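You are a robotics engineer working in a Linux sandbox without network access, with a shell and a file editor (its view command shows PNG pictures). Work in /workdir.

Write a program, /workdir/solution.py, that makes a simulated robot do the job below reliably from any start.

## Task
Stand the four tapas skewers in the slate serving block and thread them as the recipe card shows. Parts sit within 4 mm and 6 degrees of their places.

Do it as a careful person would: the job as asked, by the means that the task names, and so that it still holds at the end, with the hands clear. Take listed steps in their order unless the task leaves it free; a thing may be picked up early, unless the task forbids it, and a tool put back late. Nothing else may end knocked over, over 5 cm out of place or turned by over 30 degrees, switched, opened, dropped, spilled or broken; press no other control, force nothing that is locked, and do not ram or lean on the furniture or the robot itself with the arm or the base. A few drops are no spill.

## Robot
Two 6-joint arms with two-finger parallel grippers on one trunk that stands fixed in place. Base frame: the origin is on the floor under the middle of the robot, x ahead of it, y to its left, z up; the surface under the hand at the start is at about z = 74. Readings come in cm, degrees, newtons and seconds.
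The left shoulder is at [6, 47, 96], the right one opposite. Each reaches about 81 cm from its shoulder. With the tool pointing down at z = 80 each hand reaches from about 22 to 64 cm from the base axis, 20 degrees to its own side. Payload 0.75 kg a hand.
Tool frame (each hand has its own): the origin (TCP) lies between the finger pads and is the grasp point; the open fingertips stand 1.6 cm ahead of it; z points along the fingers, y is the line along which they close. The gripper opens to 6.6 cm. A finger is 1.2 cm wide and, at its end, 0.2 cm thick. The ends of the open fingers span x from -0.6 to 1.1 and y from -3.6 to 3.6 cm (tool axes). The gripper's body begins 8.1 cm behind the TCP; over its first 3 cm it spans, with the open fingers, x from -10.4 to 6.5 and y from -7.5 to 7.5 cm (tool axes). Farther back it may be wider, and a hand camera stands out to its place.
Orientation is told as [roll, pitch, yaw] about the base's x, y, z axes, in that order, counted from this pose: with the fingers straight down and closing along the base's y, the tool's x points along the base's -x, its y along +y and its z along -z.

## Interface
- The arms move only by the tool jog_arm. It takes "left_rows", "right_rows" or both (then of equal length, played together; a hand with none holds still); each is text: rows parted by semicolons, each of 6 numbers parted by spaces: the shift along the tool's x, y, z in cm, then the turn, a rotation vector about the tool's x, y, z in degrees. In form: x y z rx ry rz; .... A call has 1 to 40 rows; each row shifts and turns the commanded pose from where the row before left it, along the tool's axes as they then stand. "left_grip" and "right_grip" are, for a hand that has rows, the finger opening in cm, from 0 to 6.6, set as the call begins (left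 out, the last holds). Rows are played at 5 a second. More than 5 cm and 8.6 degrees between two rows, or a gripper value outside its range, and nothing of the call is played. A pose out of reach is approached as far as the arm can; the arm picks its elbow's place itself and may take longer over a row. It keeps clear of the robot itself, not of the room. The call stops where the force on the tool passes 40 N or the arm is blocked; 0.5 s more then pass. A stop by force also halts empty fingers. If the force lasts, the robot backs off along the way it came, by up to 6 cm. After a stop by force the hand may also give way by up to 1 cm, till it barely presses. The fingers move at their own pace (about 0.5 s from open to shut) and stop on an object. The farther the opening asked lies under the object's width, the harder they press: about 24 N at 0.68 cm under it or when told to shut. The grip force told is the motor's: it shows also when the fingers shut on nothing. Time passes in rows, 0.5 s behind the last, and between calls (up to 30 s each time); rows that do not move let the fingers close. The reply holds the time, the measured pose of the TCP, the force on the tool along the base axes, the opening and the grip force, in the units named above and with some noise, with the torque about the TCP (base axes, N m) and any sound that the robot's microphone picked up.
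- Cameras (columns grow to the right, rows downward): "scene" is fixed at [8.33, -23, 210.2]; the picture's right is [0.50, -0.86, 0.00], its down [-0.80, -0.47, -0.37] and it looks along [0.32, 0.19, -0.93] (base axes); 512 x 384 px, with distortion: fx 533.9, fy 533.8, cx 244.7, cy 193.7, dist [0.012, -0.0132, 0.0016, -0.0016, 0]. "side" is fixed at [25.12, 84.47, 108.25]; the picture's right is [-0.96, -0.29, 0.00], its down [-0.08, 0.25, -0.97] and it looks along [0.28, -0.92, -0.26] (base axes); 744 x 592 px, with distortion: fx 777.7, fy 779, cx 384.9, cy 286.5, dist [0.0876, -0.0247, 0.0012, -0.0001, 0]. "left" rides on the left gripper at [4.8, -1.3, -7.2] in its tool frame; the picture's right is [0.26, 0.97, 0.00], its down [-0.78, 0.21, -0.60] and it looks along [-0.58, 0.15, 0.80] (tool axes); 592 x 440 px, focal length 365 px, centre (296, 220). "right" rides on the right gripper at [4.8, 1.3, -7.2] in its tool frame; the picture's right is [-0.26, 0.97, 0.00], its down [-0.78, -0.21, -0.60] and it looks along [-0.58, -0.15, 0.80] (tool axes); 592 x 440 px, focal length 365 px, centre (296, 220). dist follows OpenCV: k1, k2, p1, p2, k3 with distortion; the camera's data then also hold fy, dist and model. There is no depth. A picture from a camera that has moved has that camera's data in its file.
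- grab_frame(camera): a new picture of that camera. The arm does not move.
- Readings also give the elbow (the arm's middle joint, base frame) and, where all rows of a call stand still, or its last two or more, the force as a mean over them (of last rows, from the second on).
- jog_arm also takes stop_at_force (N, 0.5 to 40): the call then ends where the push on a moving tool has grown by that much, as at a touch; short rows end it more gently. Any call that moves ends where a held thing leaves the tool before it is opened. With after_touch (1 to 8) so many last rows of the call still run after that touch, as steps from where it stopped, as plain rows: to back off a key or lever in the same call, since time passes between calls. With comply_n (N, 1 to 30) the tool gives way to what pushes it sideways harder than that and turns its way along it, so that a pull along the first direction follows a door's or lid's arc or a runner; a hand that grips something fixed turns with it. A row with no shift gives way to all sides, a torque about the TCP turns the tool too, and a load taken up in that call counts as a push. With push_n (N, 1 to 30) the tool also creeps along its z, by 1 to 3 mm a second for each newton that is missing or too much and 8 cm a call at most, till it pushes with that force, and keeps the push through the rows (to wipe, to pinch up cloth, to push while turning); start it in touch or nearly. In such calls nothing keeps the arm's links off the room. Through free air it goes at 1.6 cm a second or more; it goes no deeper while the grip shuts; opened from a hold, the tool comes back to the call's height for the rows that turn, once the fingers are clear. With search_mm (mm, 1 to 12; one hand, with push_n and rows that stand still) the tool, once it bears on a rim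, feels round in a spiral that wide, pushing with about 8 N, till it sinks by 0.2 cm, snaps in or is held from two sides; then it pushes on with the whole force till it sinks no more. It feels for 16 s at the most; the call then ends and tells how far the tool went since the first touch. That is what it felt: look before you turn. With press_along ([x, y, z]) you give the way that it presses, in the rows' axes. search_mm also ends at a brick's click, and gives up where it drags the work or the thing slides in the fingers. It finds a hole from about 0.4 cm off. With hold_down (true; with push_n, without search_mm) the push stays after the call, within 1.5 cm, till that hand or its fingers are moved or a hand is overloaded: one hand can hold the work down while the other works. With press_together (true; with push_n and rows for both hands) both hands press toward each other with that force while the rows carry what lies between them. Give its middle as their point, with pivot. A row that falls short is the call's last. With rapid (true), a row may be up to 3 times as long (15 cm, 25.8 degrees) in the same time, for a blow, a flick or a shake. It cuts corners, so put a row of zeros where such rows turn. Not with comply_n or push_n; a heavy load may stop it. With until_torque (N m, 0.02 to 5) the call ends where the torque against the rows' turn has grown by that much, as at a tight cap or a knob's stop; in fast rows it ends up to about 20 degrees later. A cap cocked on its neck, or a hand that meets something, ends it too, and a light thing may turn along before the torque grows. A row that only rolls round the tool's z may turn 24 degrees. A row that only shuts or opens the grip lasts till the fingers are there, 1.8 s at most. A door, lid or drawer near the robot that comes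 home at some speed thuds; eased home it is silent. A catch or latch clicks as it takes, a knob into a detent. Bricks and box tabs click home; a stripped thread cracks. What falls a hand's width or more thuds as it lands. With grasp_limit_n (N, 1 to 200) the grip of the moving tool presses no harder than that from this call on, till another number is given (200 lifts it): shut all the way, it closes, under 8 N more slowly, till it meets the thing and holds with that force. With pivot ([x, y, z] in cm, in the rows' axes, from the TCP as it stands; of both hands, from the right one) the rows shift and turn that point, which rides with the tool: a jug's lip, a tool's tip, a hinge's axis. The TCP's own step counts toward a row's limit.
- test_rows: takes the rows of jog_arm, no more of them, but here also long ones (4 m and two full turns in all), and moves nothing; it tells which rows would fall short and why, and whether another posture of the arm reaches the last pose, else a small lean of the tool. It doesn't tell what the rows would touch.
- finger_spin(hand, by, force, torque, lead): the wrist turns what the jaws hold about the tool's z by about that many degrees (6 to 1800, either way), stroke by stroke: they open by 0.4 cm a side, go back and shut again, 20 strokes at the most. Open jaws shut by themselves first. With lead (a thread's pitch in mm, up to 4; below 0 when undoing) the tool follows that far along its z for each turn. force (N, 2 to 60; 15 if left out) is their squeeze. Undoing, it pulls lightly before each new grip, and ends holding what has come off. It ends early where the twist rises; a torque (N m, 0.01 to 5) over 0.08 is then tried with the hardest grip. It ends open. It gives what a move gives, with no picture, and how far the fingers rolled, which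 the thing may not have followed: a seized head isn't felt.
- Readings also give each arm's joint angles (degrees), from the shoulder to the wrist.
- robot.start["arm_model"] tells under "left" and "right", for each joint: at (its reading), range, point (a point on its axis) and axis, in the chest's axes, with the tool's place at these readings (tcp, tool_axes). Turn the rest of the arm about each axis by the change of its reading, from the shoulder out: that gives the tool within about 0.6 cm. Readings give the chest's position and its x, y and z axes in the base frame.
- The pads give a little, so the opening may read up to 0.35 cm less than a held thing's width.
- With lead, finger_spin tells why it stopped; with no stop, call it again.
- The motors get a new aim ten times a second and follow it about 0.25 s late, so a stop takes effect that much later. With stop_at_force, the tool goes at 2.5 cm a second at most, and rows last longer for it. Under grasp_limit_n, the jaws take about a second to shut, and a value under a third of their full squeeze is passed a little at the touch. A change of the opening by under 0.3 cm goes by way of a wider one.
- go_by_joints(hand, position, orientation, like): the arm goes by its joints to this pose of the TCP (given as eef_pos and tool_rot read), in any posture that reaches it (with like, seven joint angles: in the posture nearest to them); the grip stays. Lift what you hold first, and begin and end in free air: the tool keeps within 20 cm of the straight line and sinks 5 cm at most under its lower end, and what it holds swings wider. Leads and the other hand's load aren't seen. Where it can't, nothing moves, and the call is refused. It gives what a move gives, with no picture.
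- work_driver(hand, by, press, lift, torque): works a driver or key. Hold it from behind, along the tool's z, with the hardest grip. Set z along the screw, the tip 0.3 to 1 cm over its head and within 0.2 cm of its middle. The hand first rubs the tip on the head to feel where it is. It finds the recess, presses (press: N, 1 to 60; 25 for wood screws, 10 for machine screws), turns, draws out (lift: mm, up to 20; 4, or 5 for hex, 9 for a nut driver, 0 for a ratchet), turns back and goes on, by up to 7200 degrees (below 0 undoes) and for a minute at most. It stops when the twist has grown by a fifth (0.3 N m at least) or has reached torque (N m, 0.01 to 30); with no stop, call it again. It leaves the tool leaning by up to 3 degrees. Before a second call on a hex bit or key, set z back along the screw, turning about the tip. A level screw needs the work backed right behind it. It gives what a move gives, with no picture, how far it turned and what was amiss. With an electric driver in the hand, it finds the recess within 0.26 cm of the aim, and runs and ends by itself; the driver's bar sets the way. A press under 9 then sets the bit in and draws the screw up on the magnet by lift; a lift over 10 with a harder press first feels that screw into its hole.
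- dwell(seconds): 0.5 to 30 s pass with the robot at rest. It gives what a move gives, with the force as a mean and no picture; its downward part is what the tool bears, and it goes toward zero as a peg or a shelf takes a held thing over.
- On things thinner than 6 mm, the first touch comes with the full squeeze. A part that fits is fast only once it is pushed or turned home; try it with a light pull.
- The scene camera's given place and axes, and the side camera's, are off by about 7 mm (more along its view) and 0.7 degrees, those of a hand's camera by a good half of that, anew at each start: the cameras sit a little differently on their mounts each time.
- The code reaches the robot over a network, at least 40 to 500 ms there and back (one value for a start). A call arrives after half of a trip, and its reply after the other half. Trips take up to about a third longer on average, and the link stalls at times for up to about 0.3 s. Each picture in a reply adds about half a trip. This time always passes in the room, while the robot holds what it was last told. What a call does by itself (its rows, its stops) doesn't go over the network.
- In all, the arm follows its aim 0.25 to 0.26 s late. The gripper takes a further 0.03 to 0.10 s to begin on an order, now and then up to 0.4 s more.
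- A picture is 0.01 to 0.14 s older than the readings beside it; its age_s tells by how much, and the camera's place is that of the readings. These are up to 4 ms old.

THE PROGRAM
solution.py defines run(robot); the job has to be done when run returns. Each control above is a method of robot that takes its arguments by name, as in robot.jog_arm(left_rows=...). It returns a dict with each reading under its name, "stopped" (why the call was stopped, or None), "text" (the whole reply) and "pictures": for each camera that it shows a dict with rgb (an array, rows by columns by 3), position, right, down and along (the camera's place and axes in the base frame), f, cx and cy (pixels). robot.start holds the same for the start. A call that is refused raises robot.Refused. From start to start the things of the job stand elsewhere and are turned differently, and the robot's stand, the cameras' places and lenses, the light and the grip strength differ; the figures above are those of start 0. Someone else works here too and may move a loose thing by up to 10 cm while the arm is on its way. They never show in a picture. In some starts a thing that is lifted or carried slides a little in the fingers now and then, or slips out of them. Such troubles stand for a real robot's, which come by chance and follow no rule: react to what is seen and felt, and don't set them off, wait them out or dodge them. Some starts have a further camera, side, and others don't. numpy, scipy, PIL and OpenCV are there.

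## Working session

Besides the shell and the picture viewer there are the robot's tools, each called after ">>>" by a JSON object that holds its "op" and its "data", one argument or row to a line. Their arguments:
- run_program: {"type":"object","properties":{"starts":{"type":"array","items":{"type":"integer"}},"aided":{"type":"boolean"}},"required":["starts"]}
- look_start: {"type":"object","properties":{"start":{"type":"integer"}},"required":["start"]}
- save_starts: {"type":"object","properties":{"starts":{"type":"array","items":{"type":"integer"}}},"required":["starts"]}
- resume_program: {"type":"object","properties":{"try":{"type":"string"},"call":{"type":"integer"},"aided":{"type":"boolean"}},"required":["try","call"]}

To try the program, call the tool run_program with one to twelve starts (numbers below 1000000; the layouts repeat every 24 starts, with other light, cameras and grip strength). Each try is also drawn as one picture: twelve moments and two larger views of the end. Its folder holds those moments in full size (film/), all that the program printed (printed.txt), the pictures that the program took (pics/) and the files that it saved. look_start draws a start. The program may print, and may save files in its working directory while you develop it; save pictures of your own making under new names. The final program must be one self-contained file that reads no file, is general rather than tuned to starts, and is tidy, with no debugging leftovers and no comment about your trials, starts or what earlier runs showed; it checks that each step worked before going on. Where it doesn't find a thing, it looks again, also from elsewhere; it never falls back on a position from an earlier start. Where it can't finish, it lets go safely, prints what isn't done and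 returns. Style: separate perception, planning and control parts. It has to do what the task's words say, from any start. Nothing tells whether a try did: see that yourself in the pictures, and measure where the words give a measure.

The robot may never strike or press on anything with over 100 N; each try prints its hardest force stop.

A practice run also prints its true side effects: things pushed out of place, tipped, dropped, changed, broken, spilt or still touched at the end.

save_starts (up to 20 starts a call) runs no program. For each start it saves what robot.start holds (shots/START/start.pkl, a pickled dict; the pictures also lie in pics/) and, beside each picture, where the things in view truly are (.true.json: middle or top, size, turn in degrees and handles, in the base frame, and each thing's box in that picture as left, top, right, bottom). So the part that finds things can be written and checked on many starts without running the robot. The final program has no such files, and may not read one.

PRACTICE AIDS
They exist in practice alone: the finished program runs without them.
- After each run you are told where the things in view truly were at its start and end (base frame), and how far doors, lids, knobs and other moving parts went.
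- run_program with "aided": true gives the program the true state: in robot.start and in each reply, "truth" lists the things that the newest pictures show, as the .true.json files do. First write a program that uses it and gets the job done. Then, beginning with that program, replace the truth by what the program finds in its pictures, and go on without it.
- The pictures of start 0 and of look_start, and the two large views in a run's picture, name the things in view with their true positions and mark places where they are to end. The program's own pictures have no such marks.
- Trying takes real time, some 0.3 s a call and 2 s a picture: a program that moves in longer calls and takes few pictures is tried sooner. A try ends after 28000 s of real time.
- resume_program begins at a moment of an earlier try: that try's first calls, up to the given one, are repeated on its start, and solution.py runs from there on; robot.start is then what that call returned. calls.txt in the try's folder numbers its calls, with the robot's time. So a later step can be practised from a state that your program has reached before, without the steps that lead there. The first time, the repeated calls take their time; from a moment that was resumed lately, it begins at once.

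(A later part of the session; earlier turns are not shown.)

>>> {"op": "run_program", "data": {
  "starts": [132000,132001,132002,132003,132004,132005,132006,132007,132008,132009,132010,132015]
}}

```text
start 132000: the program ran to its end; ended at 1452 s after 742 calls; force stops 0; side effects: none; picture: runs/036_start132000/film.png
truly, at the start (base frame, cm): slate serving block middle [59.1, 4.5, 75.7], turned 114.0 degrees; tapas skewer middle [43.3, -17.0, 80.9], turned -94.0 degrees; chorizo slice middle [34.4, 7.6, 74.6], turned 29.0 degrees; manchego cube middle [61.0, 37.6, 75.0], turned -8.0 degrees; green olive middle [42.9, 35.8, 76.4], turned -137.0 degrees; tapas skewer middle [47.5, -17.3, 80.9], turned -94.0 degrees; gherkin chunk middle [63.8, -38.6, 74.9], turned -1.0 degrees; pearl onion middle [63.7, -16.0, 74.9], turned -155.0 degrees; cherry tomato middle [37.7, -28.6, 75.2], turned 135.0 degrees; tapas skewer middle [51.7, -17.6, 80.9], turned -94.0 degrees; chorizo slice middle [43.4, 13.9, 74.6], turned 120.0 degrees; manchego cube middle [66.3, 31.8, 75.0], turned 180.0 degrees; green olive middle [45.1, 1.2, 75.2], turned -32.0 degrees; tapas skewer middle [55.8, -17.9, 80.9], turned -94.0 degrees; gherkin chunk middle [52.7, -42.1, 74.9], turned 100.0 degrees; pearl onion middle [42.2, -3.2, 74.9], turned -116.0 degrees
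truly, at the end (base frame, cm): slate serving block middle [59.1, 4.5, 75.7], turned 114.0 degrees; tapas skewer middle [55.5, 12.7, 81.5], turned -16.0 degrees; chorizo slice middle [60.3, 1.9, 80.0], turned -57.0 degrees; manchego cube middle [60.3, 1.8, 81.7], turned 24.0 degrees; green olive middle [60.4, 1.7, 83.9], turned 66.0 degrees; tapas skewer middle [60.4, 1.8, 81.5], turned -171.0 degrees; gherkin chunk middle [62.7, -3.7, 80.3], turned -30.0 degrees; pearl onion middle [62.9, -3.6, 82.1], turned -167.0 degrees; cherry tomato middle [57.9, 7.2, 84.3], turned -97.0 degrees; tapas skewer middle [57.9, 7.2, 81.5], turned -153.0 degrees; chorizo slice middle [55.5, 12.8, 80.0], turned 122.0 degrees; manchego cube middle [55.4, 12.8, 81.7], turned 113.0 degrees; green olive middle [55.5, 12.7, 83.9], turned 2.0 degrees; tapas skewer middle [62.8, -3.7, 81.5], turned -153.0 degrees; gherkin chunk middle [57.8, 7.2, 80.3], turned 22.0 degrees; pearl onion middle [57.8, 7.2, 82.1], turned -123.0 degrees
The skewer did not go straight into place; trying again.
The skewer did not go straight into place; trying again.
Hole 1: done.
Hole 2: done.
Hole 3: done.
Hole 4: done.

start 132001: the program ran to its end; ended at 1332 s after 737 calls; force stops 0; side effects: none; picture: runs/036_start132001/film.png
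truly, at the start (base frame, cm): slate serving block middle [58.9, -8.7, 75.7], turned 24.0 degrees; tapas skewer middle [45.7, -21.5, 80.9], turned -90.0 degrees; chorizo slice middle [62.1, 19.5, 75.5], turned 135.0 degrees; manchego cube middle [55.8, 18.8, 76.2], turned 154.0 degrees; green olive middle [63.7, 29.8, 75.2], turned -58.0 degrees; tapas skewer middle [49.9, -21.5, 80.9], turned -90.0 degrees; gherkin chunk middle [39.7, -44.3, 74.9], turned -160.0 degrees; pearl onion middle [37.5, -4.7, 74.9], turned -141.0 degrees; cherry tomato middle [37.8, -22.3, 75.2], turned 21.0 degrees; tapas skewer middle [54.1, -21.5, 80.9], turned -90.0 degrees; chorizo slice middle [41.2, 6.2, 74.6], turned 148.0 degrees; manchego cube middle [59.2, 13.1, 75.0], turned -157.0 degrees; green olive middle [43.9, 33.4, 75.2], turned 149.0 degrees; tapas skewer middle [58.3, -21.5, 80.9], turned -90.0 degrees; gherkin chunk middle [64.8, -41.8, 74.9], turned -18.0 degrees; pearl onion middle [50.7, -28.8, 76.1], turned -149.0 degrees
truly, at the end (base frame, cm): slate serving block middle [58.8, -8.7, 75.7], turned 24.0 degrees; tapas skewer middle [56.1, -9.9, 81.5], turned -45.0 degrees; chorizo slice middle [56.1, -9.9, 80.0], turned 83.0 degrees; manchego cube middle [67.1, -5.0, 81.7], turned 115.0 degrees; green olive middle [67.1, -4.9, 83.9], turned 143.0 degrees; tapas skewer middle [50.6, -12.4, 81.5], turned -22.0 degrees; gherkin chunk middle [50.7, -12.4, 80.3], turned -80.0 degrees; pearl onion middle [61.6, -7.6, 82.1], turned -77.0 degrees; cherry tomato middle [50.6, -12.6, 84.3], turned 14.0 degrees; tapas skewer middle [67.0, -5.0, 81.5], turned -156.0 degrees; chorizo slice middle [66.9, -5.1, 80.0], turned 170.0 degrees; manchego cube middle [56.2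, -10.0, 81.7], turned -156.0 degrees; green olive middle [56.0, -9.9, 83.9], turned 2.0 degrees; tapas skewer middle [61.6, -7.5, 81.5], turned -171.0 degrees; gherkin chunk middle [61.5, -7.4, 80.3], turned 41.0 degrees; pearl onion middle [50.6, -12.5, 82.1], turned -135.0 degrees
The skewer did not go straight into place; trying again.
The skewer did not go straight into place; trying again.
Hole 1: done.
Hole 2: done.
Hole 3: done.
Hole 4: done.

start 132002: the program ran to its end; ended at 1785 s after 803 calls; force stops 0; side effects: none; picture: runs/036_start132002/film.png
truly, at the start (base frame, cm): slate serving block middle [58.5, 9.9, 75.7], turned 172.0 degrees; tapas skewer middle [38.8, -3.8, 80.9], turned -111.0 degrees; chorizo slice middle [66.2, 34.5, 75.8], turned 119.0 degrees; manchego cube middle [73.5, 38.4, 75.0], turned -153.0 degrees; green olive middle [40.8, 26.8, 75.2], turned -42.0 degrees; tapas skewer middle [42.7, -5.3, 80.9], turned -111.0 degrees; gherkin chunk middle [40.4, -28.4, 74.9], turned 162.0 degrees; pearl onion middle [62.8, -29.5, 74.9], turned -80.0 degrees; cherry tomato middle [50.7, -27.9, 75.2], turned 107.0 degrees; tapas skewer middle [46.6, -6.7, 80.9], turned -111.0 degrees; chorizo slice middle [55.6, 18.9, 74.6], turned 90.0 degrees; manchego cube middle [50.5, 38.2, 75.0], turned 118.0 degrees; green olive middle [46.0, 48.2, 75.2], turned -163.0 degrees; tapas skewer middle [50.6, -8.2, 80.9], turned -111.0 degrees; gherkin chunk middle [64.3, -10.6, 74.9], turned -107.0 degrees; pearl onion middle [51.0, -18.4, 76.1], turned -33.0 degrees
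truly, at the end (base frame, cm): slate serving block middle [58.5, 9.9, 75.7], turned 172.0 degrees; tapas skewer middle [61.4, 9.4, 81.5], turned -81.0 degrees; chorizo slice middle [61.5, 9.4, 80.0], turned 2.0 degrees; manchego cube middle [61.4, 9.3, 81.7], turned 170.0 degrees; green olive middle [61.5, 9.5, 83.9], turned 150.0 degrees; tapas skewer middle [55.5, 10.3, 81.5], turned -114.0 degrees; gherkin chunk middle [67.4, 8.6, 80.3], turned -74.0 degrees; pearl onion middle [55.4, 10.3, 82.1], turned -110.0 degrees; cherry tomato middle [67.4, 8.7, 84.3], turned -136.0 degrees; tapas skewer middle [67.4, 8.6, 81.5], turned -60.0 degrees; chorizo slice middle [49.7, 11.1, 80.0], turned 84.0 degrees; manchego cube middle [49.6, 11.3, 81.7], turned -7.0 degrees; green olive middle [49.6, 11.3, 83.9], turned 160.0 degrees; tapas skewer middle [49.6, 11.2, 81.5], turned -163.0 degrees; gherkin chunk middle [55.4, 10.4, 80.3], turned 27.0 degrees; pearl onion middle [67.5, 8.7, 82.1], turned 128.0 degrees
Setback: the gherkin is not where it was.
Hole 1: done.
Hole 2: done.
Hole 3: done.
Hole 4: done.

start 132003: the program ran to its end; ended at 1387 s after 648 calls; force stops 0; side effects: none; picture: runs/036_start132003/film.png
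truly, at the start (base frame, cm): slate serving block middle [34.3, 6.5, 75.7], turned -92.0 degrees; tapas skewer middle [44.9, -14.0, 80.9], turned -93.0 degrees; chorizo slice middle [50.2, 12.0, 74.6], turned 98.0 degrees; manchego cube middle [68.2, 29.0, 75.0], turned 42.0 degrees; green olive middle [39.0, 35.6, 75.2], turned 167.0 degrees; tapas skewer middle [49.1, -14.2, 80.9], turned -93.0 degrees; gherkin chunk middle [39.5, -18.0, 74.9], turned 170.0 degrees; pearl onion middle [44.4, 5.5, 74.9], turned -53.0 degrees; cherry tomato middle [58.7, -0.7, 75.2], turned 3.0 degrees; tapas skewer middle [53.2, -14.5, 80.9], turned -93.0 degrees; chorizo slice middle [61.0, 26.5, 75.8], turned -115.0 degrees; manchego cube middle [59.3, 41.7, 75.0], turned -10.0 degrees; green olive middle [55.8, 19.9, 75.2], turned 102.0 degrees; tapas skewer middle [57.4, -14.7, 80.9], turned -93.0 degrees; gherkin chunk middle [44.7, -38.6, 74.9], turned 113.0 degrees; pearl onion middle [66.7, -27.6, 74.9], turned -14.0 degrees
truly, at the end (base frame, cm): slate serving block middle [34.3, 6.5, 75.7], turned -92.0 degrees; tapas skewer middle [34.4, 9.5, 81.5], turned -24.0 degrees; chorizo slice middle [34.2, 3.5, 80.0], turned 105.0 degrees; manchego cube middle [34.1, 3.4, 81.7], turned -1.0 degrees; green olive middle [34.7, 15.4, 83.9], turned 107.0 degrees; tapas skewer middle [34.2, 3.5, 81.5], turned -35.0 degrees; gherkin chunk middle [34.4, 9.5, 80.3], turned -27.0 degrees; pearl onion middle [34.4, 9.5, 82.1], turned -96.0 degrees; cherry tomato middle [34.0, -2.5, 84.3], turned 108.0 degrees; tapas skewer middle [34.6, 15.5, 81.5], turned -115.0 degrees; chorizo slice middle [34.6, 15.4, 80.0], turned -27.0 degrees; manchego cube middle [34.5, 15.5, 81.7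], turned -2.0 degrees; green olive middle [34.1, 3.4, 83.9], turned 20.0 degrees; tapas skewer middle [34.0, -2.5, 81.5], turned -30.0 degrees; gherkin chunk middle [34.1, -2.5, 80.3], turned 102.0 degrees; pearl onion middle [34.1, -2.5, 82.1], turned 22.0 degrees
The skewer did not go straight into place; trying again.
Hole 1: done.
Hole 2: done.
Hole 3: done.
Hole 4: done.

start 132004: the program ran to its end; ended at 1221 s after 655 calls; force stops 0; side effects: none; picture: runs/036_start132004/film.png
truly, at the start (base frame, cm): slate serving block middle [53.7, 4.2, 75.7], turned -92.0 degrees; tapas skewer middle [38.0, -15.2, 80.9], turned -105.0 degrees; chorizo slice middle [72.5, 24.4, 74.6], turned -75.0 degrees; manchego cube middle [56.6, 23.1, 75.0], turned 145.0 degrees; green olive middle [63.8, 28.3, 75.2], turned -114.0 degrees; tapas skewer middle [42.0, -16.3, 80.9], turned -105.0 degrees; gherkin chunk middle [41.7, -37.0, 74.9], turned -22.0 degrees; pearl onion middle [40.3, -25.3, 74.9], turned -154.0 degrees; cherry tomato middle [61.9, -9.5, 75.2], turned 159.0 degrees; tapas skewer middle [46.1, -17.4, 80.9], turned -105.0 degrees; chorizo slice middle [41.4, -2.6, 74.6], turned -56.0 degrees; manchego cube middle [43.7, 12.8, 75.0], turned -78.0 degrees; green olive middle [37.1, 2.3, 75.2], turned -164.0 degrees; tapas skewer middle [50.1, -18.6, 80.9], turned -105.0 degrees; gherkin chunk middle [44.4, -7.9, 74.9], turned 96.0 degrees; pearl onion middle [66.5, -28.7, 74.9], turned -42.0 degrees
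truly, at the end (base frame, cm): slate serving block middle [53.7, 4.2, 75.7], turned -92.0 degrees; tapas skewer middle [54.0, 13.2, 81.5], turned -51.0 degrees; chorizo slice middle [53.5, 1.1, 80.0], turned -57.0 degrees; manchego cube middle [54.0, 13.3, 81.7], turned 178.0 degrees; green olive middle [53.5, 1.1, 83.9], turned -153.0 degrees; tapas skewer middle [53.8, 7.2, 81.5], turned -151.0 degrees; gherkin chunk middle [53.3, -4.8, 80.3], turned 174.0 degrees; pearl onion middle [53.8, 7.2, 82.1], turned 87.0 degrees; cherry tomato middle [53.9, 7.2, 84.3], turned 120.0 degrees; tapas skewer middle [53.5, 1.2, 81.5], turned -119.0 degrees; chorizo slice middle [54.0, 13.1, 80.0], turned -28.0 degrees; manchego cube middle [53.5, 1.2, 81.7], turned -92.0 degrees; green olive middle [53.9, 13.2, 83.9], turned -135.0 degrees; tapas skewer middle [53.3, -4.8, 81.5], turned -106.0 degrees; gherkin chunk middle [53.7, 7.2, 80.3], turned 128.0 degrees; pearl onion middle [53.4, -4.8, 82.1], turned -19.0 degrees
Hole 1: done.
Hole 2: done.
Hole 3: done.
Hole 4: done.

start 132005: the program ran to its end; ended at 1219 s after 508 calls; force stops 0; side effects: none; picture: runs/036_start132005/film.png
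truly, at the start (base frame, cm): slate serving block middle [52.3, 2.8, 75.7], turned 93.0 degrees; tapas skewer middle [45.8, -16.2, 80.9], turned -81.0 degrees; chorizo slice middle [36.1, 34.9, 74.6], turned 45.0 degrees; manchego cube middle [38.6, 9.4, 75.0], turned -92.0 degrees; green olive middle [53.1, 42.0, 75.2], turned -74.0 degrees; tapas skewer middle [49.9, -15.6, 80.9], turned -81.0 degrees; gherkin chunk middle [46.2, -40.2, 74.9], turned 100.0 degrees; pearl onion middle [40.4, -12.2, 74.9], turned 177.0 degrees; cherry tomato middle [36.5, -22.2, 75.2], turned 37.0 degrees; tapas skewer middle [54.1, -14.9, 80.9], turned -81.0 degrees; chorizo slice middle [43.0, 0.2, 74.6], turned 145.0 degrees; manchego cube middle [61.9, -2.5, 75.0], turned 4.0 degrees; green olive middle [36.9, 21.2, 75.2], turned 51.0 degrees; tapas skewer middle [58.2, -14.3, 80.9], turned -81.0 degrees; gherkin chunk middle [62.2, -40.8, 74.9], turned 136.0 degrees; pearl onion middle [59.2, -25.5, 76.1], turned 126.0 degrees
truly, at the end (base frame, cm): slate serving block middle [52.3, 2.8, 75.7], turned 93.0 degrees; tapas skewer middle [52.5, -0.1, 81.5], turned -36.0 degrees; chorizo slice middle [51.8, 11.8, 80.0], turned 119.0 degrees; manchego cube middle [38.6, 9.4, 75.0], turned -92.0 degrees; green olive middle [53.1, 42.0, 75.2], turned -74.0 degrees; tapas skewer middle [52.1, 5.8, 81.5], turned -128.0 degrees; gherkin chunk middle [46.2, -40.2, 74.9], turned 100.0 degrees; pearl onion middle [40.4, -12.2, 74.9], turned 177.0 degrees; cherry tomato middle [36.5, -22.2, 75.2], turned 37.0 degrees; tapas skewer middle [52.9, -6.1, 81.5], turned -89.0 degrees; chorizo slice middle [52.5, -0.1, 80.0], turned 137.0 degrees; manchego cube middle [32.0, 0.1, 75.0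], turned 149.0 degrees; green olive middle [36.9, 21.2, 75.2], turned 51.0 degrees; tapas skewer middle [51.8, 11.8, 81.5], turned -131.0 degrees; gherkin chunk middle [52.1, 5.9, 80.3], turned -126.0 degrees; pearl onion middle [59.2, -25.5, 76.1], turned 126.0 degrees
The skewer did not go straight into place; trying again.
The gherkin did not go straight into place; trying again.
Hole 1: NOT DONE, it lacks the manchego, it lacks the olive.
Hole 2: NOT DONE, it lacks the onion, it lacks the tomato.
Hole 3: NOT DONE, it lacks the manchego, it lacks the olive.
Hole 4: NOT DONE, it lacks the gherkin, it lacks the onion, it lacks the tomato.

start 132006: the program ran to its end; ended at 1278 s after 646 calls; force stops 0; side effects: none; picture: runs/036_start132006/film.png
truly, at the start (base frame, cm): slate serving block middle [39.6, -2.1, 75.7], turned -3.0 degrees; tapas skewer middle [47.7, -14.2, 80.9], turned -100.0 degrees; chorizo slice middle [64.3, 8.0, 74.6], turned 11.0 degrees; manchego cube middle [65.4, 43.8, 75.0], turned -173.0 degrees; green olive middle [49.5, 6.0, 75.2], turned 141.0 degrees; tapas skewer middle [51.9, -14.9, 80.9], turned -100.0 degrees; gherkin chunk middle [69.6, -17.4, 74.9], turned 71.0 degrees; pearl onion middle [68.8, -25.1, 74.9], turned 170.0 degrees; cherry tomato middle [58.2, 0.5, 75.2], turned 49.0 degrees; tapas skewer middle [56.0, -15.7, 80.9], turned -100.0 degrees; chorizo slice middle [38.5, 20.2, 74.6], turned -127.0 degrees; manchego cube middle [63.2, 19.3, 75.0], turned -2.0 degrees; green olive middle [44.4, 38.5, 75.2], turned -146.0 degrees; tapas skewer middle [60.1, -16.4, 80.9], turned -100.0 degrees; gherkin chunk middle [69.6, -35.9, 74.9], turned 138.0 degrees; pearl onion middle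 [51.1, -27.9, 76.1], turned 178.0 degrees
truly, at the end (base frame, cm): slate serving block middle [39.6, -2.1, 75.7], turned -3.0 degrees; tapas skewer middle [30.6, -1.7, 81.5], turned -116.0 degrees; chorizo slice middle [42.5, -2.2, 80.0], turned -71.0 degrees; manchego cube middle [42.4, -2.3, 81.7], turned -3.0 degrees; green olive middle [42.5, -2.2, 83.9], turned 136.0 degrees; tapas skewer middle [36.6, -1.9, 81.5], turned -143.0 degrees; gherkin chunk middle [48.4, -2.7, 80.3], turned 147.0 degrees; pearl onion middle [48.6, -2.6, 82.1], turned -143.0 degrees; cherry tomato middle [48.5, -2.7, 84.3], turned 25.0 degrees; tapas skewer middle [42.6, -2.3, 81.5], turned -136.0 degrees; chorizo slice middle [30.5, -1.7, 80.0], turned -91.0 degrees; manchego cube middle [30.5, -1.7, 81.7], turned -93.0 degrees; green olive middle [30.6, -1.8, 83.9], turned 171.0 degrees; tapas skewer middle [48.5, -2.6, 81.5], turned 180.0 degrees; gherkin chunk middle [36.6, -2.0, 80.3], turned -160.0 degrees; pearl onion middle [36.5, -1.9, 82.1], turned 172.0 degrees
Hole 1: done.
Hole 2: done.
Hole 3: done.
Hole 4: done.

start 132007: the program ran to its end; ended at 1165 s after 644 calls; force stops 0; side effects: none; picture: runs/036_start132007/film.png
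truly, at the start (base frame, cm): slate serving block middle [44.1, -3.3, 75.7], turned -106.0 degrees; tapas skewer middle [47.3, -26.8, 80.9], turned -69.0 degrees; chorizo slice middle [60.4, 28.2, 74.6], turned 44.0 degrees; manchego cube middle [38.2, 15.3, 75.0], turned 14.0 degrees; green olive middle [43.7, 28.6, 75.2], turned -130.0 degrees; tapas skewer middle [51.3, -25.3, 80.9], turned -69.0 degrees; gherkin chunk middle [61.4, -9.7, 74.9], turned -33.0 degrees; pearl onion middle [67.7, -24.6, 74.9], turned -114.0 degrees; cherry tomato middle [55.6, -13.2, 75.2], turned 135.0 degrees; tapas skewer middle [55.2, -23.8, 80.9], turned -69.0 degrees; chorizo slice middle [60.5, -0.8, 74.6], turned -61.0 degrees; manchego cube middle [55.3, 9.1, 75.0], turned 158.0 degrees; green olive middle [65.5, 13.7, 75.2], turned 26.0 degrees; tapas skewer middle [59.1, -22.3, 80.9], turned -69.0 degrees; gherkin chunk middle [52.0, -50.1, 74.9], turned 117.0 degrees; pearl onion middle [63.2, -35.8, 74.9], turned 6.0 degrees
truly, at the end (base frame, cm): slate serving block middle [44.1, -3.3, 75.7], turned -106.0 degrees; tapas skewer middle [45.0, -0.3, 81.5], turned -79.0 degrees; chorizo slice middle [46.5, 5.4, 80.0], turned 76.0 degrees; manchego cube middle [43.3, -6.2, 81.7], turned 164.0 degrees; green olive middle [46.6, 5.4, 83.9], turned -92.0 degrees; tapas skewer middle [43.3, -6.1, 81.5], turned -43.0 degrees; gherkin chunk middle [45.0, -0.5, 80.3], turned -74.0 degrees; pearl onion middle [45.0, -0.4, 82.1], turned -68.0 degrees; cherry tomato middle [41.6, -12.1, 84.3], turned 159.0 degrees; tapas skewer middle [46.5, 5.4, 81.5], turned -134.0 degrees; chorizo slice middle [43.2, -6.1, 80.0], turned -129.0 degrees; manchego cube middle [46.6, 5.4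, 81.7], turned 163.0 degrees; green olive middle [43.4, -6.2, 83.9], turned 8.0 degrees; tapas skewer middle [41.7, -12.0, 81.5], turned -4.0 degrees; gherkin chunk middle [41.6, -12.0, 80.3], turned 167.0 degrees; pearl onion middle [41.6, -11.9, 82.1], turned 72.0 degrees
Hole 1: done.
Hole 2: done.
Hole 3: done.
Hole 4: done.

start 132008: the program ran to its end; ended at 1472 s after 666 calls; force stops 0; side effects: none; picture: runs/036_start132008/film.png
truly, at the start (base frame, cm): slate serving block middle [36.3, -16.3, 75.7], turned -90.0 degrees; tapas skewer middle [47.4, -27.8, 80.9], turned -87.0 degrees; chorizo slice middle [32.3, 21.6, 74.6], turned 109.0 degrees; manchego cube middle [68.0, 14.7, 75.0], turned -54.0 degrees; green olive middle [62.9, 15.2, 75.2], turned -140.0 degrees; tapas skewer middle [51.6, -27.6, 80.9], turned -87.0 degrees; gherkin chunk middle [62.2, -8.1, 74.9], turned -35.0 degrees; pearl onion middle [36.2, -34.6, 74.9], turned -134.0 degrees; cherry tomato middle [47.1, -50.9, 75.2], turned -12.0 degrees; tapas skewer middle [55.8, -27.3, 80.9], turned -87.0 degrees; chorizo slice middle [44.1, 2.6, 74.6], turned -159.0 degrees; manchego cube middle [39.0, 27.0, 75.0], turned -40.0 degrees; green olive middle [52.2, 28.5, 75.2], turned 177.0 degrees; tapas skewer middle [60.0, -27.1, 80.9], turned -87.0 degrees; gherkin chunk middle [67.2, -18.8, 74.9], turned -17.0 degrees; pearl onion middle [43.5, -21.6, 74.9], turned 79.0 degrees
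truly, at the end (base frame, cm): slate serving block middle [36.3, -16.3, 75.7], turned -90.0 degrees; tapas skewer middle [36.3, -19.3, 81.5], turned 140.0 degrees; chorizo slice middle [36.5, -7.3, 80.0], turned 159.0 degrees; manchego cube middle [36.2, -19.3, 81.7], turned 178.0 degrees; green olive middle [36.5, -7.4, 83.9], turned 156.0 degrees; tapas skewer middle [36.3, -13.3, 81.5], turned 152.0 degrees; gherkin chunk middle [36.2, -13.4, 80.3], turned 85.0 degrees; pearl onion middle [36.2, -25.3, 82.1], turned -156.0 degrees; cherry tomato middle [36.3, -25.2, 84.3], turned 40.0 degrees; tapas skewer middle [36.3, -25.3, 81.5], turned 170.0 degrees; chorizo slice middle [36.4, -19.3, 80.0], turned 168.0 degrees; manchego cube middle [36.4, -7.4, 81.7], turned 180.0 degrees; green olive middle [36.3, -19.4, 83.9], turned -139.0 degrees; tapas skewer middle [36.4, -7.3, 81.5], turned -61.0 degrees; gherkin chunk middle [36.2, -25.4, 80.3], turned 76.0 degrees; pearl onion middle [36.3, -13.4, 82.1], turned 97.0 degrees
Setback: the manchego is not where it was.
Hole 1: done.
Hole 2: done.
Hole 3: done.
Hole 4: done.

start 132009: the program ran to its end; ended at 1276 s after 686 calls; force stops 0; side effects: none; picture: runs/036_start132009/film.png
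truly, at the start (base frame, cm): slate serving block middle [46.2, 4.5, 75.7], turned -7.0 degrees; tapas skewer middle [56.5, -24.3, 80.9], turned -85.0 degrees; chorizo slice middle [59.1, -12.1, 74.6], turned 175.0 degrees; manchego cube middle [39.0, 20.4, 75.0], turned -69.0 degrees; green olive middle [44.7, 20.0, 76.4], turned -174.0 degrees; tapas skewer middle [60.7, -23.9, 80.9], turned -85.0 degrees; gherkin chunk middle [41.9, -13.1, 74.9], turned -91.0 degrees; pearl onion middle [51.4, -15.2, 74.9], turned -12.0 degrees; cherry tomato middle [59.9, -6.7, 75.2], turned 78.0 degrees; tapas skewer middle [64.9, -23.6, 80.9], turned -85.0 degrees; chorizo slice middle [39.5, 30.5, 74.6], turned 70.0 degrees; manchego cube middle [45.0, -4.3, 75.0], turned -132.0 degrees; green olive middle [65.0, 27.3, 75.2], turned 140.0 degrees; tapas skewer middle [69.1, -23.2, 80.9], turned -85.0 degrees; gherkin chunk middle [39.3, -20.9, 74.9], turned 4.0 degrees; pearl onion middle [35.8, -32.7, 74.9], turned -111.0 degrees
truly, at the end (base frame, cm): slate serving block middle [46.2, 4.5, 75.7], turned -7.0 degrees; tapas skewer middle [43.2, 4.9, 81.5], turned -66.0 degrees; chorizo slice middle [37.2, 5.7, 80.0], turned -141.0 degrees; manchego cube middle [49.0, 4.2, 81.7], turned 83.0 degrees; green olive middle [37.1, 5.5, 83.9], turned 131.0 degrees; tapas skewer middle [37.2, 5.6, 81.5], turned -51.0 degrees; gherkin chunk middle [43.1, 4.8, 80.3], turned -118.0 degrees; pearl onion middle [43.1, 4.9, 82.1], turned 11.0 degrees; cherry tomato middle [55.1, 3.4, 84.3], turned 125.0 degrees; tapas skewer middle [49.1, 4.1, 81.5], turned -177.0 degrees; chorizo slice middle [49.1, 4.2, 80.0], turned -12.0 degrees; manchego cube middle [37.3, 5.5, 81.7],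 turned -97.0 degrees; green olive middle [49.2, 4.1, 83.9], turned 102.0 degrees; tapas skewer middle [55.1, 3.5, 81.5], turned -124.0 degrees; gherkin chunk middle [55.1, 3.4, 80.3], turned 154.0 degrees; pearl onion middle [55.1, 3.4, 82.1], turned 91.0 degrees
The tomato did not go straight into place; trying again.
Hole 1: done.
Hole 2: done.
Hole 3: done.
Hole 4: done.

start 132010: the program ran to its end; ended at 1253 s after 674 calls; force stops 0; side effects: none; picture: runs/036_start132010/film.png
truly, at the start (base frame, cm): slate serving block middle [43.0, -1.4, 75.7], turned -143.0 degrees; tapas skewer middle [42.5, -21.8, 80.9], turned -71.0 degrees; chorizo slice middle [45.1, 17.1, 75.8], turned -58.0 degrees; manchego cube middle [60.7, 28.4, 75.0], turned -30.0 degrees; green olive middle [34.0, 17.5, 76.4], turned 134.0 degrees; tapas skewer middle [46.5, -20.5, 80.9], turned -71.0 degrees; gherkin chunk middle [62.5, -13.8, 74.9], turned -154.0 degrees; pearl onion middle [66.9, -25.5, 74.9], turned -64.0 degrees; cherry tomato middle [63.9, -35.0, 75.2], turned -28.0 degrees; tapas skewer middle [50.5, -19.2, 80.9], turned -71.0 degrees; chorizo slice middle [64.0, -5.6, 74.6], turned 142.0 degrees; manchego cube middle [68.1, 8.7, 75.0], turned 124.0 degrees; green olive middle [57.1, 17.8, 75.0], turned -76.0 degrees; tapas skewer middle [54.5, -17.8, 80.9], turned -71.0 degrees; gherkin chunk middle [55.0, -37.4, 76.1], turned 168.0 degrees; pearl onion middle [43.7, -49.8, 74.9], turned -147.0 degrees
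truly, at the end (base frame, cm): slate serving block middle [43.0, -1.4, 75.7], turned -143.0 degrees; tapas skewer middle [45.4, 0.3, 81.5], turned -77.0 degrees; chorizo slice middle [50.2, 4.1, 80.0], turned -58.0 degrees; manchego cube middle [50.2, 4.0, 81.7], turned -53.0 degrees; green olive middle [40.7, -3.3, 83.9], turned 92.0 degrees; tapas skewer middle [35.9, -6.9, 81.5], turned -57.0 degrees; gherkin chunk middle [45.3, 0.3, 80.3], turned -70.0 degrees; pearl onion middle [45.5, 0.3, 82.1], turned -45.0 degrees; cherry tomato middle [45.3, 0.4, 84.3], turned 11.0 degrees; tapas skewer middle [50.3, 4.0, 81.5], turned -119.0 degrees; chorizo slice middle [40.7, -3.3, 80.0], turned -123.0 degrees; manchego cube middle [40.6, -3.1, 81.7], turned 38.0 degrees; green olive middle [50.4, 4.0, 83.9], turned 22.0 degrees; tapas skewer middle [40.7, -3.2, 81.5], turned -139.0 degrees; gherkin chunk middle [35.8, -6.8, 80.3], turned -116.0 degrees; pearl onion middle [35.9, -7.0, 82.1], turned -168.0 degrees
The onion did not go straight into place; trying again.
Hole 1: done.
Hole 2: done.
Hole 3: done.
Hole 4: done.

start 132015: the program ran to its end; ended at 2019 s after 1047 calls; force stops 0; side effects: none; picture: runs/036_start132015/film.png
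truly, at the start (base frame, cm): slate serving block middle [59.1, 7.8, 75.7], turned -44.0 degrees; tapas skewer middle [53.7, -11.3, 80.9], turned -84.0 degrees; chorizo slice middle [38.7, 11.7, 74.6], turned -142.0 degrees; manchego cube middle [48.9, 46.9, 75.0], turned -5.0 degrees; green olive middle [62.7, 23.6, 75.2], turned 116.0 degrees; tapas skewer middle [57.8, -10.8, 80.9], turned -84.0 degrees; gherkin chunk middle [62.0, -36.9, 74.9], turned -58.0 degrees; pearl onion middle [64.2, -30.1, 74.9], turned 36.0 degrees; cherry tomato middle [36.6, -10.0, 75.2], turned -44.0 degrees; tapas skewer middle [62.0, -10.4, 80.9], turned -84.0 degrees; chorizo slice middle [35.0, 25.0, 74.6], turned 3.0 degrees; manchego cube middle [56.7, 45.5, 75.0], turned -30.0 degrees; green olive middle [36.4, 33.0, 75.2], turned 82.0 degrees; tapas skewer middle [66.2, -9.9, 80.9], turned -84.0 degrees; gherkin chunk middle [37.7, -33.4, 74.9], turned -46.0 degrees; pearl onion middle [43.3, -24.9, 76.1], turned 48.0 degrees
truly, at the end (base frame, cm): slate serving block middle [59.1, 7.8, 75.7], turned -44.0 degrees; tapas skewer middle [52.6, 14.1, 81.5], turned -150.0 degrees; chorizo slice middle [61.2, 5.8, 80.0], turned 136.0 degrees; manchego cube middle [52.5, 14.1, 81.7], turned -45.0 degrees; green olive middle [61.4, 5.6, 83.9], turned 133.0 degrees; tapas skewer middle [65.6, 1.5, 81.5], turned 153.0 degrees; gherkin chunk middle [56.9, 10.0, 80.3], turned 23.0 degrees; pearl onion middle [56.8, 10.0, 82.1], turned 51.0 degrees; cherry tomato middle [65.5, 1.4, 84.3], turned 33.0 degrees; tapas skewer middle [61.3, 5.7, 81.5], turned 175.0 degrees; chorizo slice middle [52.5, 14.1, 80.0], turned 32.0 degrees; manchego cube middle [61.2, 5.8, 81.7], turned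 -134.0 degrees; green olive middle [52.7, 14.0, 83.9], turned 20.0 degrees; tapas skewer middle [56.9, 9.9, 81.5], turned -86.0 degrees; gherkin chunk middle [65.6, 1.4, 80.3], turned 102.0 degrees; pearl onion middle [65.6, 1.4, 82.1], turned 147.0 degrees
The skewer did not go straight into place; trying again.
The skewer did not go straight into place; trying again.
The skewer did not go straight into place; trying again.
The manchego did not go straight into place; trying again.
The manchego did not go straight into place; trying again.
The manchego did not go straight into place; trying again.
Hole 1: done.
Hole 2: done.
Hole 3: done.
Hole 4: done.
```

```bash
cd /workdir; ls runs/036_start132005; ls runs/036_start132005/pics | wc -l; ls runs/036_start132005/pics | tail -5; cat runs/036_start132005/pics/$(ls runs/036_start132005/pics | grep json | tail -1); cut -c1-150 runs/036_start132005/calls.txt | sed -n '1,12p;280,330p'
```

```text
calls.txt
film
film.png
pics
printed.txt
solution.py
386
551_right.png
553_right.json
553_right.png
555_right.json
555_right.png
{"position": [45.89, 2.16, 103.13], "right": [0.831, -0.3038, -0.4659], "down": [-0.2664, -0.9527, 0.1462], "along": [-0.4882, 0.0027, -0.8727], "f": 364.6, "cx": 296.0, "cy": 220.0, "age_s": 0.039}1 1.1 s go_by_joints
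2 3.5 s go_by_joints
3 4.7 s go_by_joints
4 6.5 s go_by_joints
5 6.9 s grab_frame
6 12.3 s jog_arm
7 12.7 s grab_frame
8 16.3 s jog_arm
9 16.6 s grab_frame
10 21.0 s jog_arm
11 21.4 s grab_frame
12 28.9 s jog_arm
280 647.8 s jog_arm
281 649.5 s jog_arm
282 651.6 s jog_arm
283 653.8 s jog_arm
284 655.7 s jog_arm
285 659.3 s jog_arm
286 662.0 s jog_arm
287 662.3 s grab_frame
288 666.9 s jog_arm
289 667.2 s grab_frame
290 670.5 s jog_arm
291 670.8 s grab_frame
292 673.7 s jog_arm
293 674.0 s grab_frame
294 676.3 s jog_arm
295 676.7 s grab_frame
296 678.6 s jog_arm
297 681.5 s jog_arm
298 683.8 s jog_arm
299 684.1 s grab_frame
300 687.6 s jog_arm
301 687.9 s grab_frame
302 690.8 s jog_arm
303 691.1 s grab_frame
304 694.1 s jog_arm
305 694.5 s grab_frame
306 696.3 s jog_arm
307 698.0 s jog_arm
308 699.5 s jog_arm
309 701.2 s jog_arm
310 703.3 s jog_arm
311 703.6 s grab_frame
312 706.1 s jog_arm
313 708.4 s jog_arm
314 710.8 s jog_arm
315 713.1 s jog_arm
316 715.0 s jog_arm
317 718.9 s jog_arm
318 721.5 s jog_arm
319 722.0 s grab_frame
320 727.7 s jog_arm
321 732.8 s jog_arm
322 733.1 s grab_frame
323 737.4 s jog_arm
324 737.7 s grab_frame
325 740.4 s jog_arm
326 740.7 s grab_frame
327 743.0 s jog_arm
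328 743.3 s grab_frame
329 745.2 s jog_arm
330 748.2 s jog_arm
```

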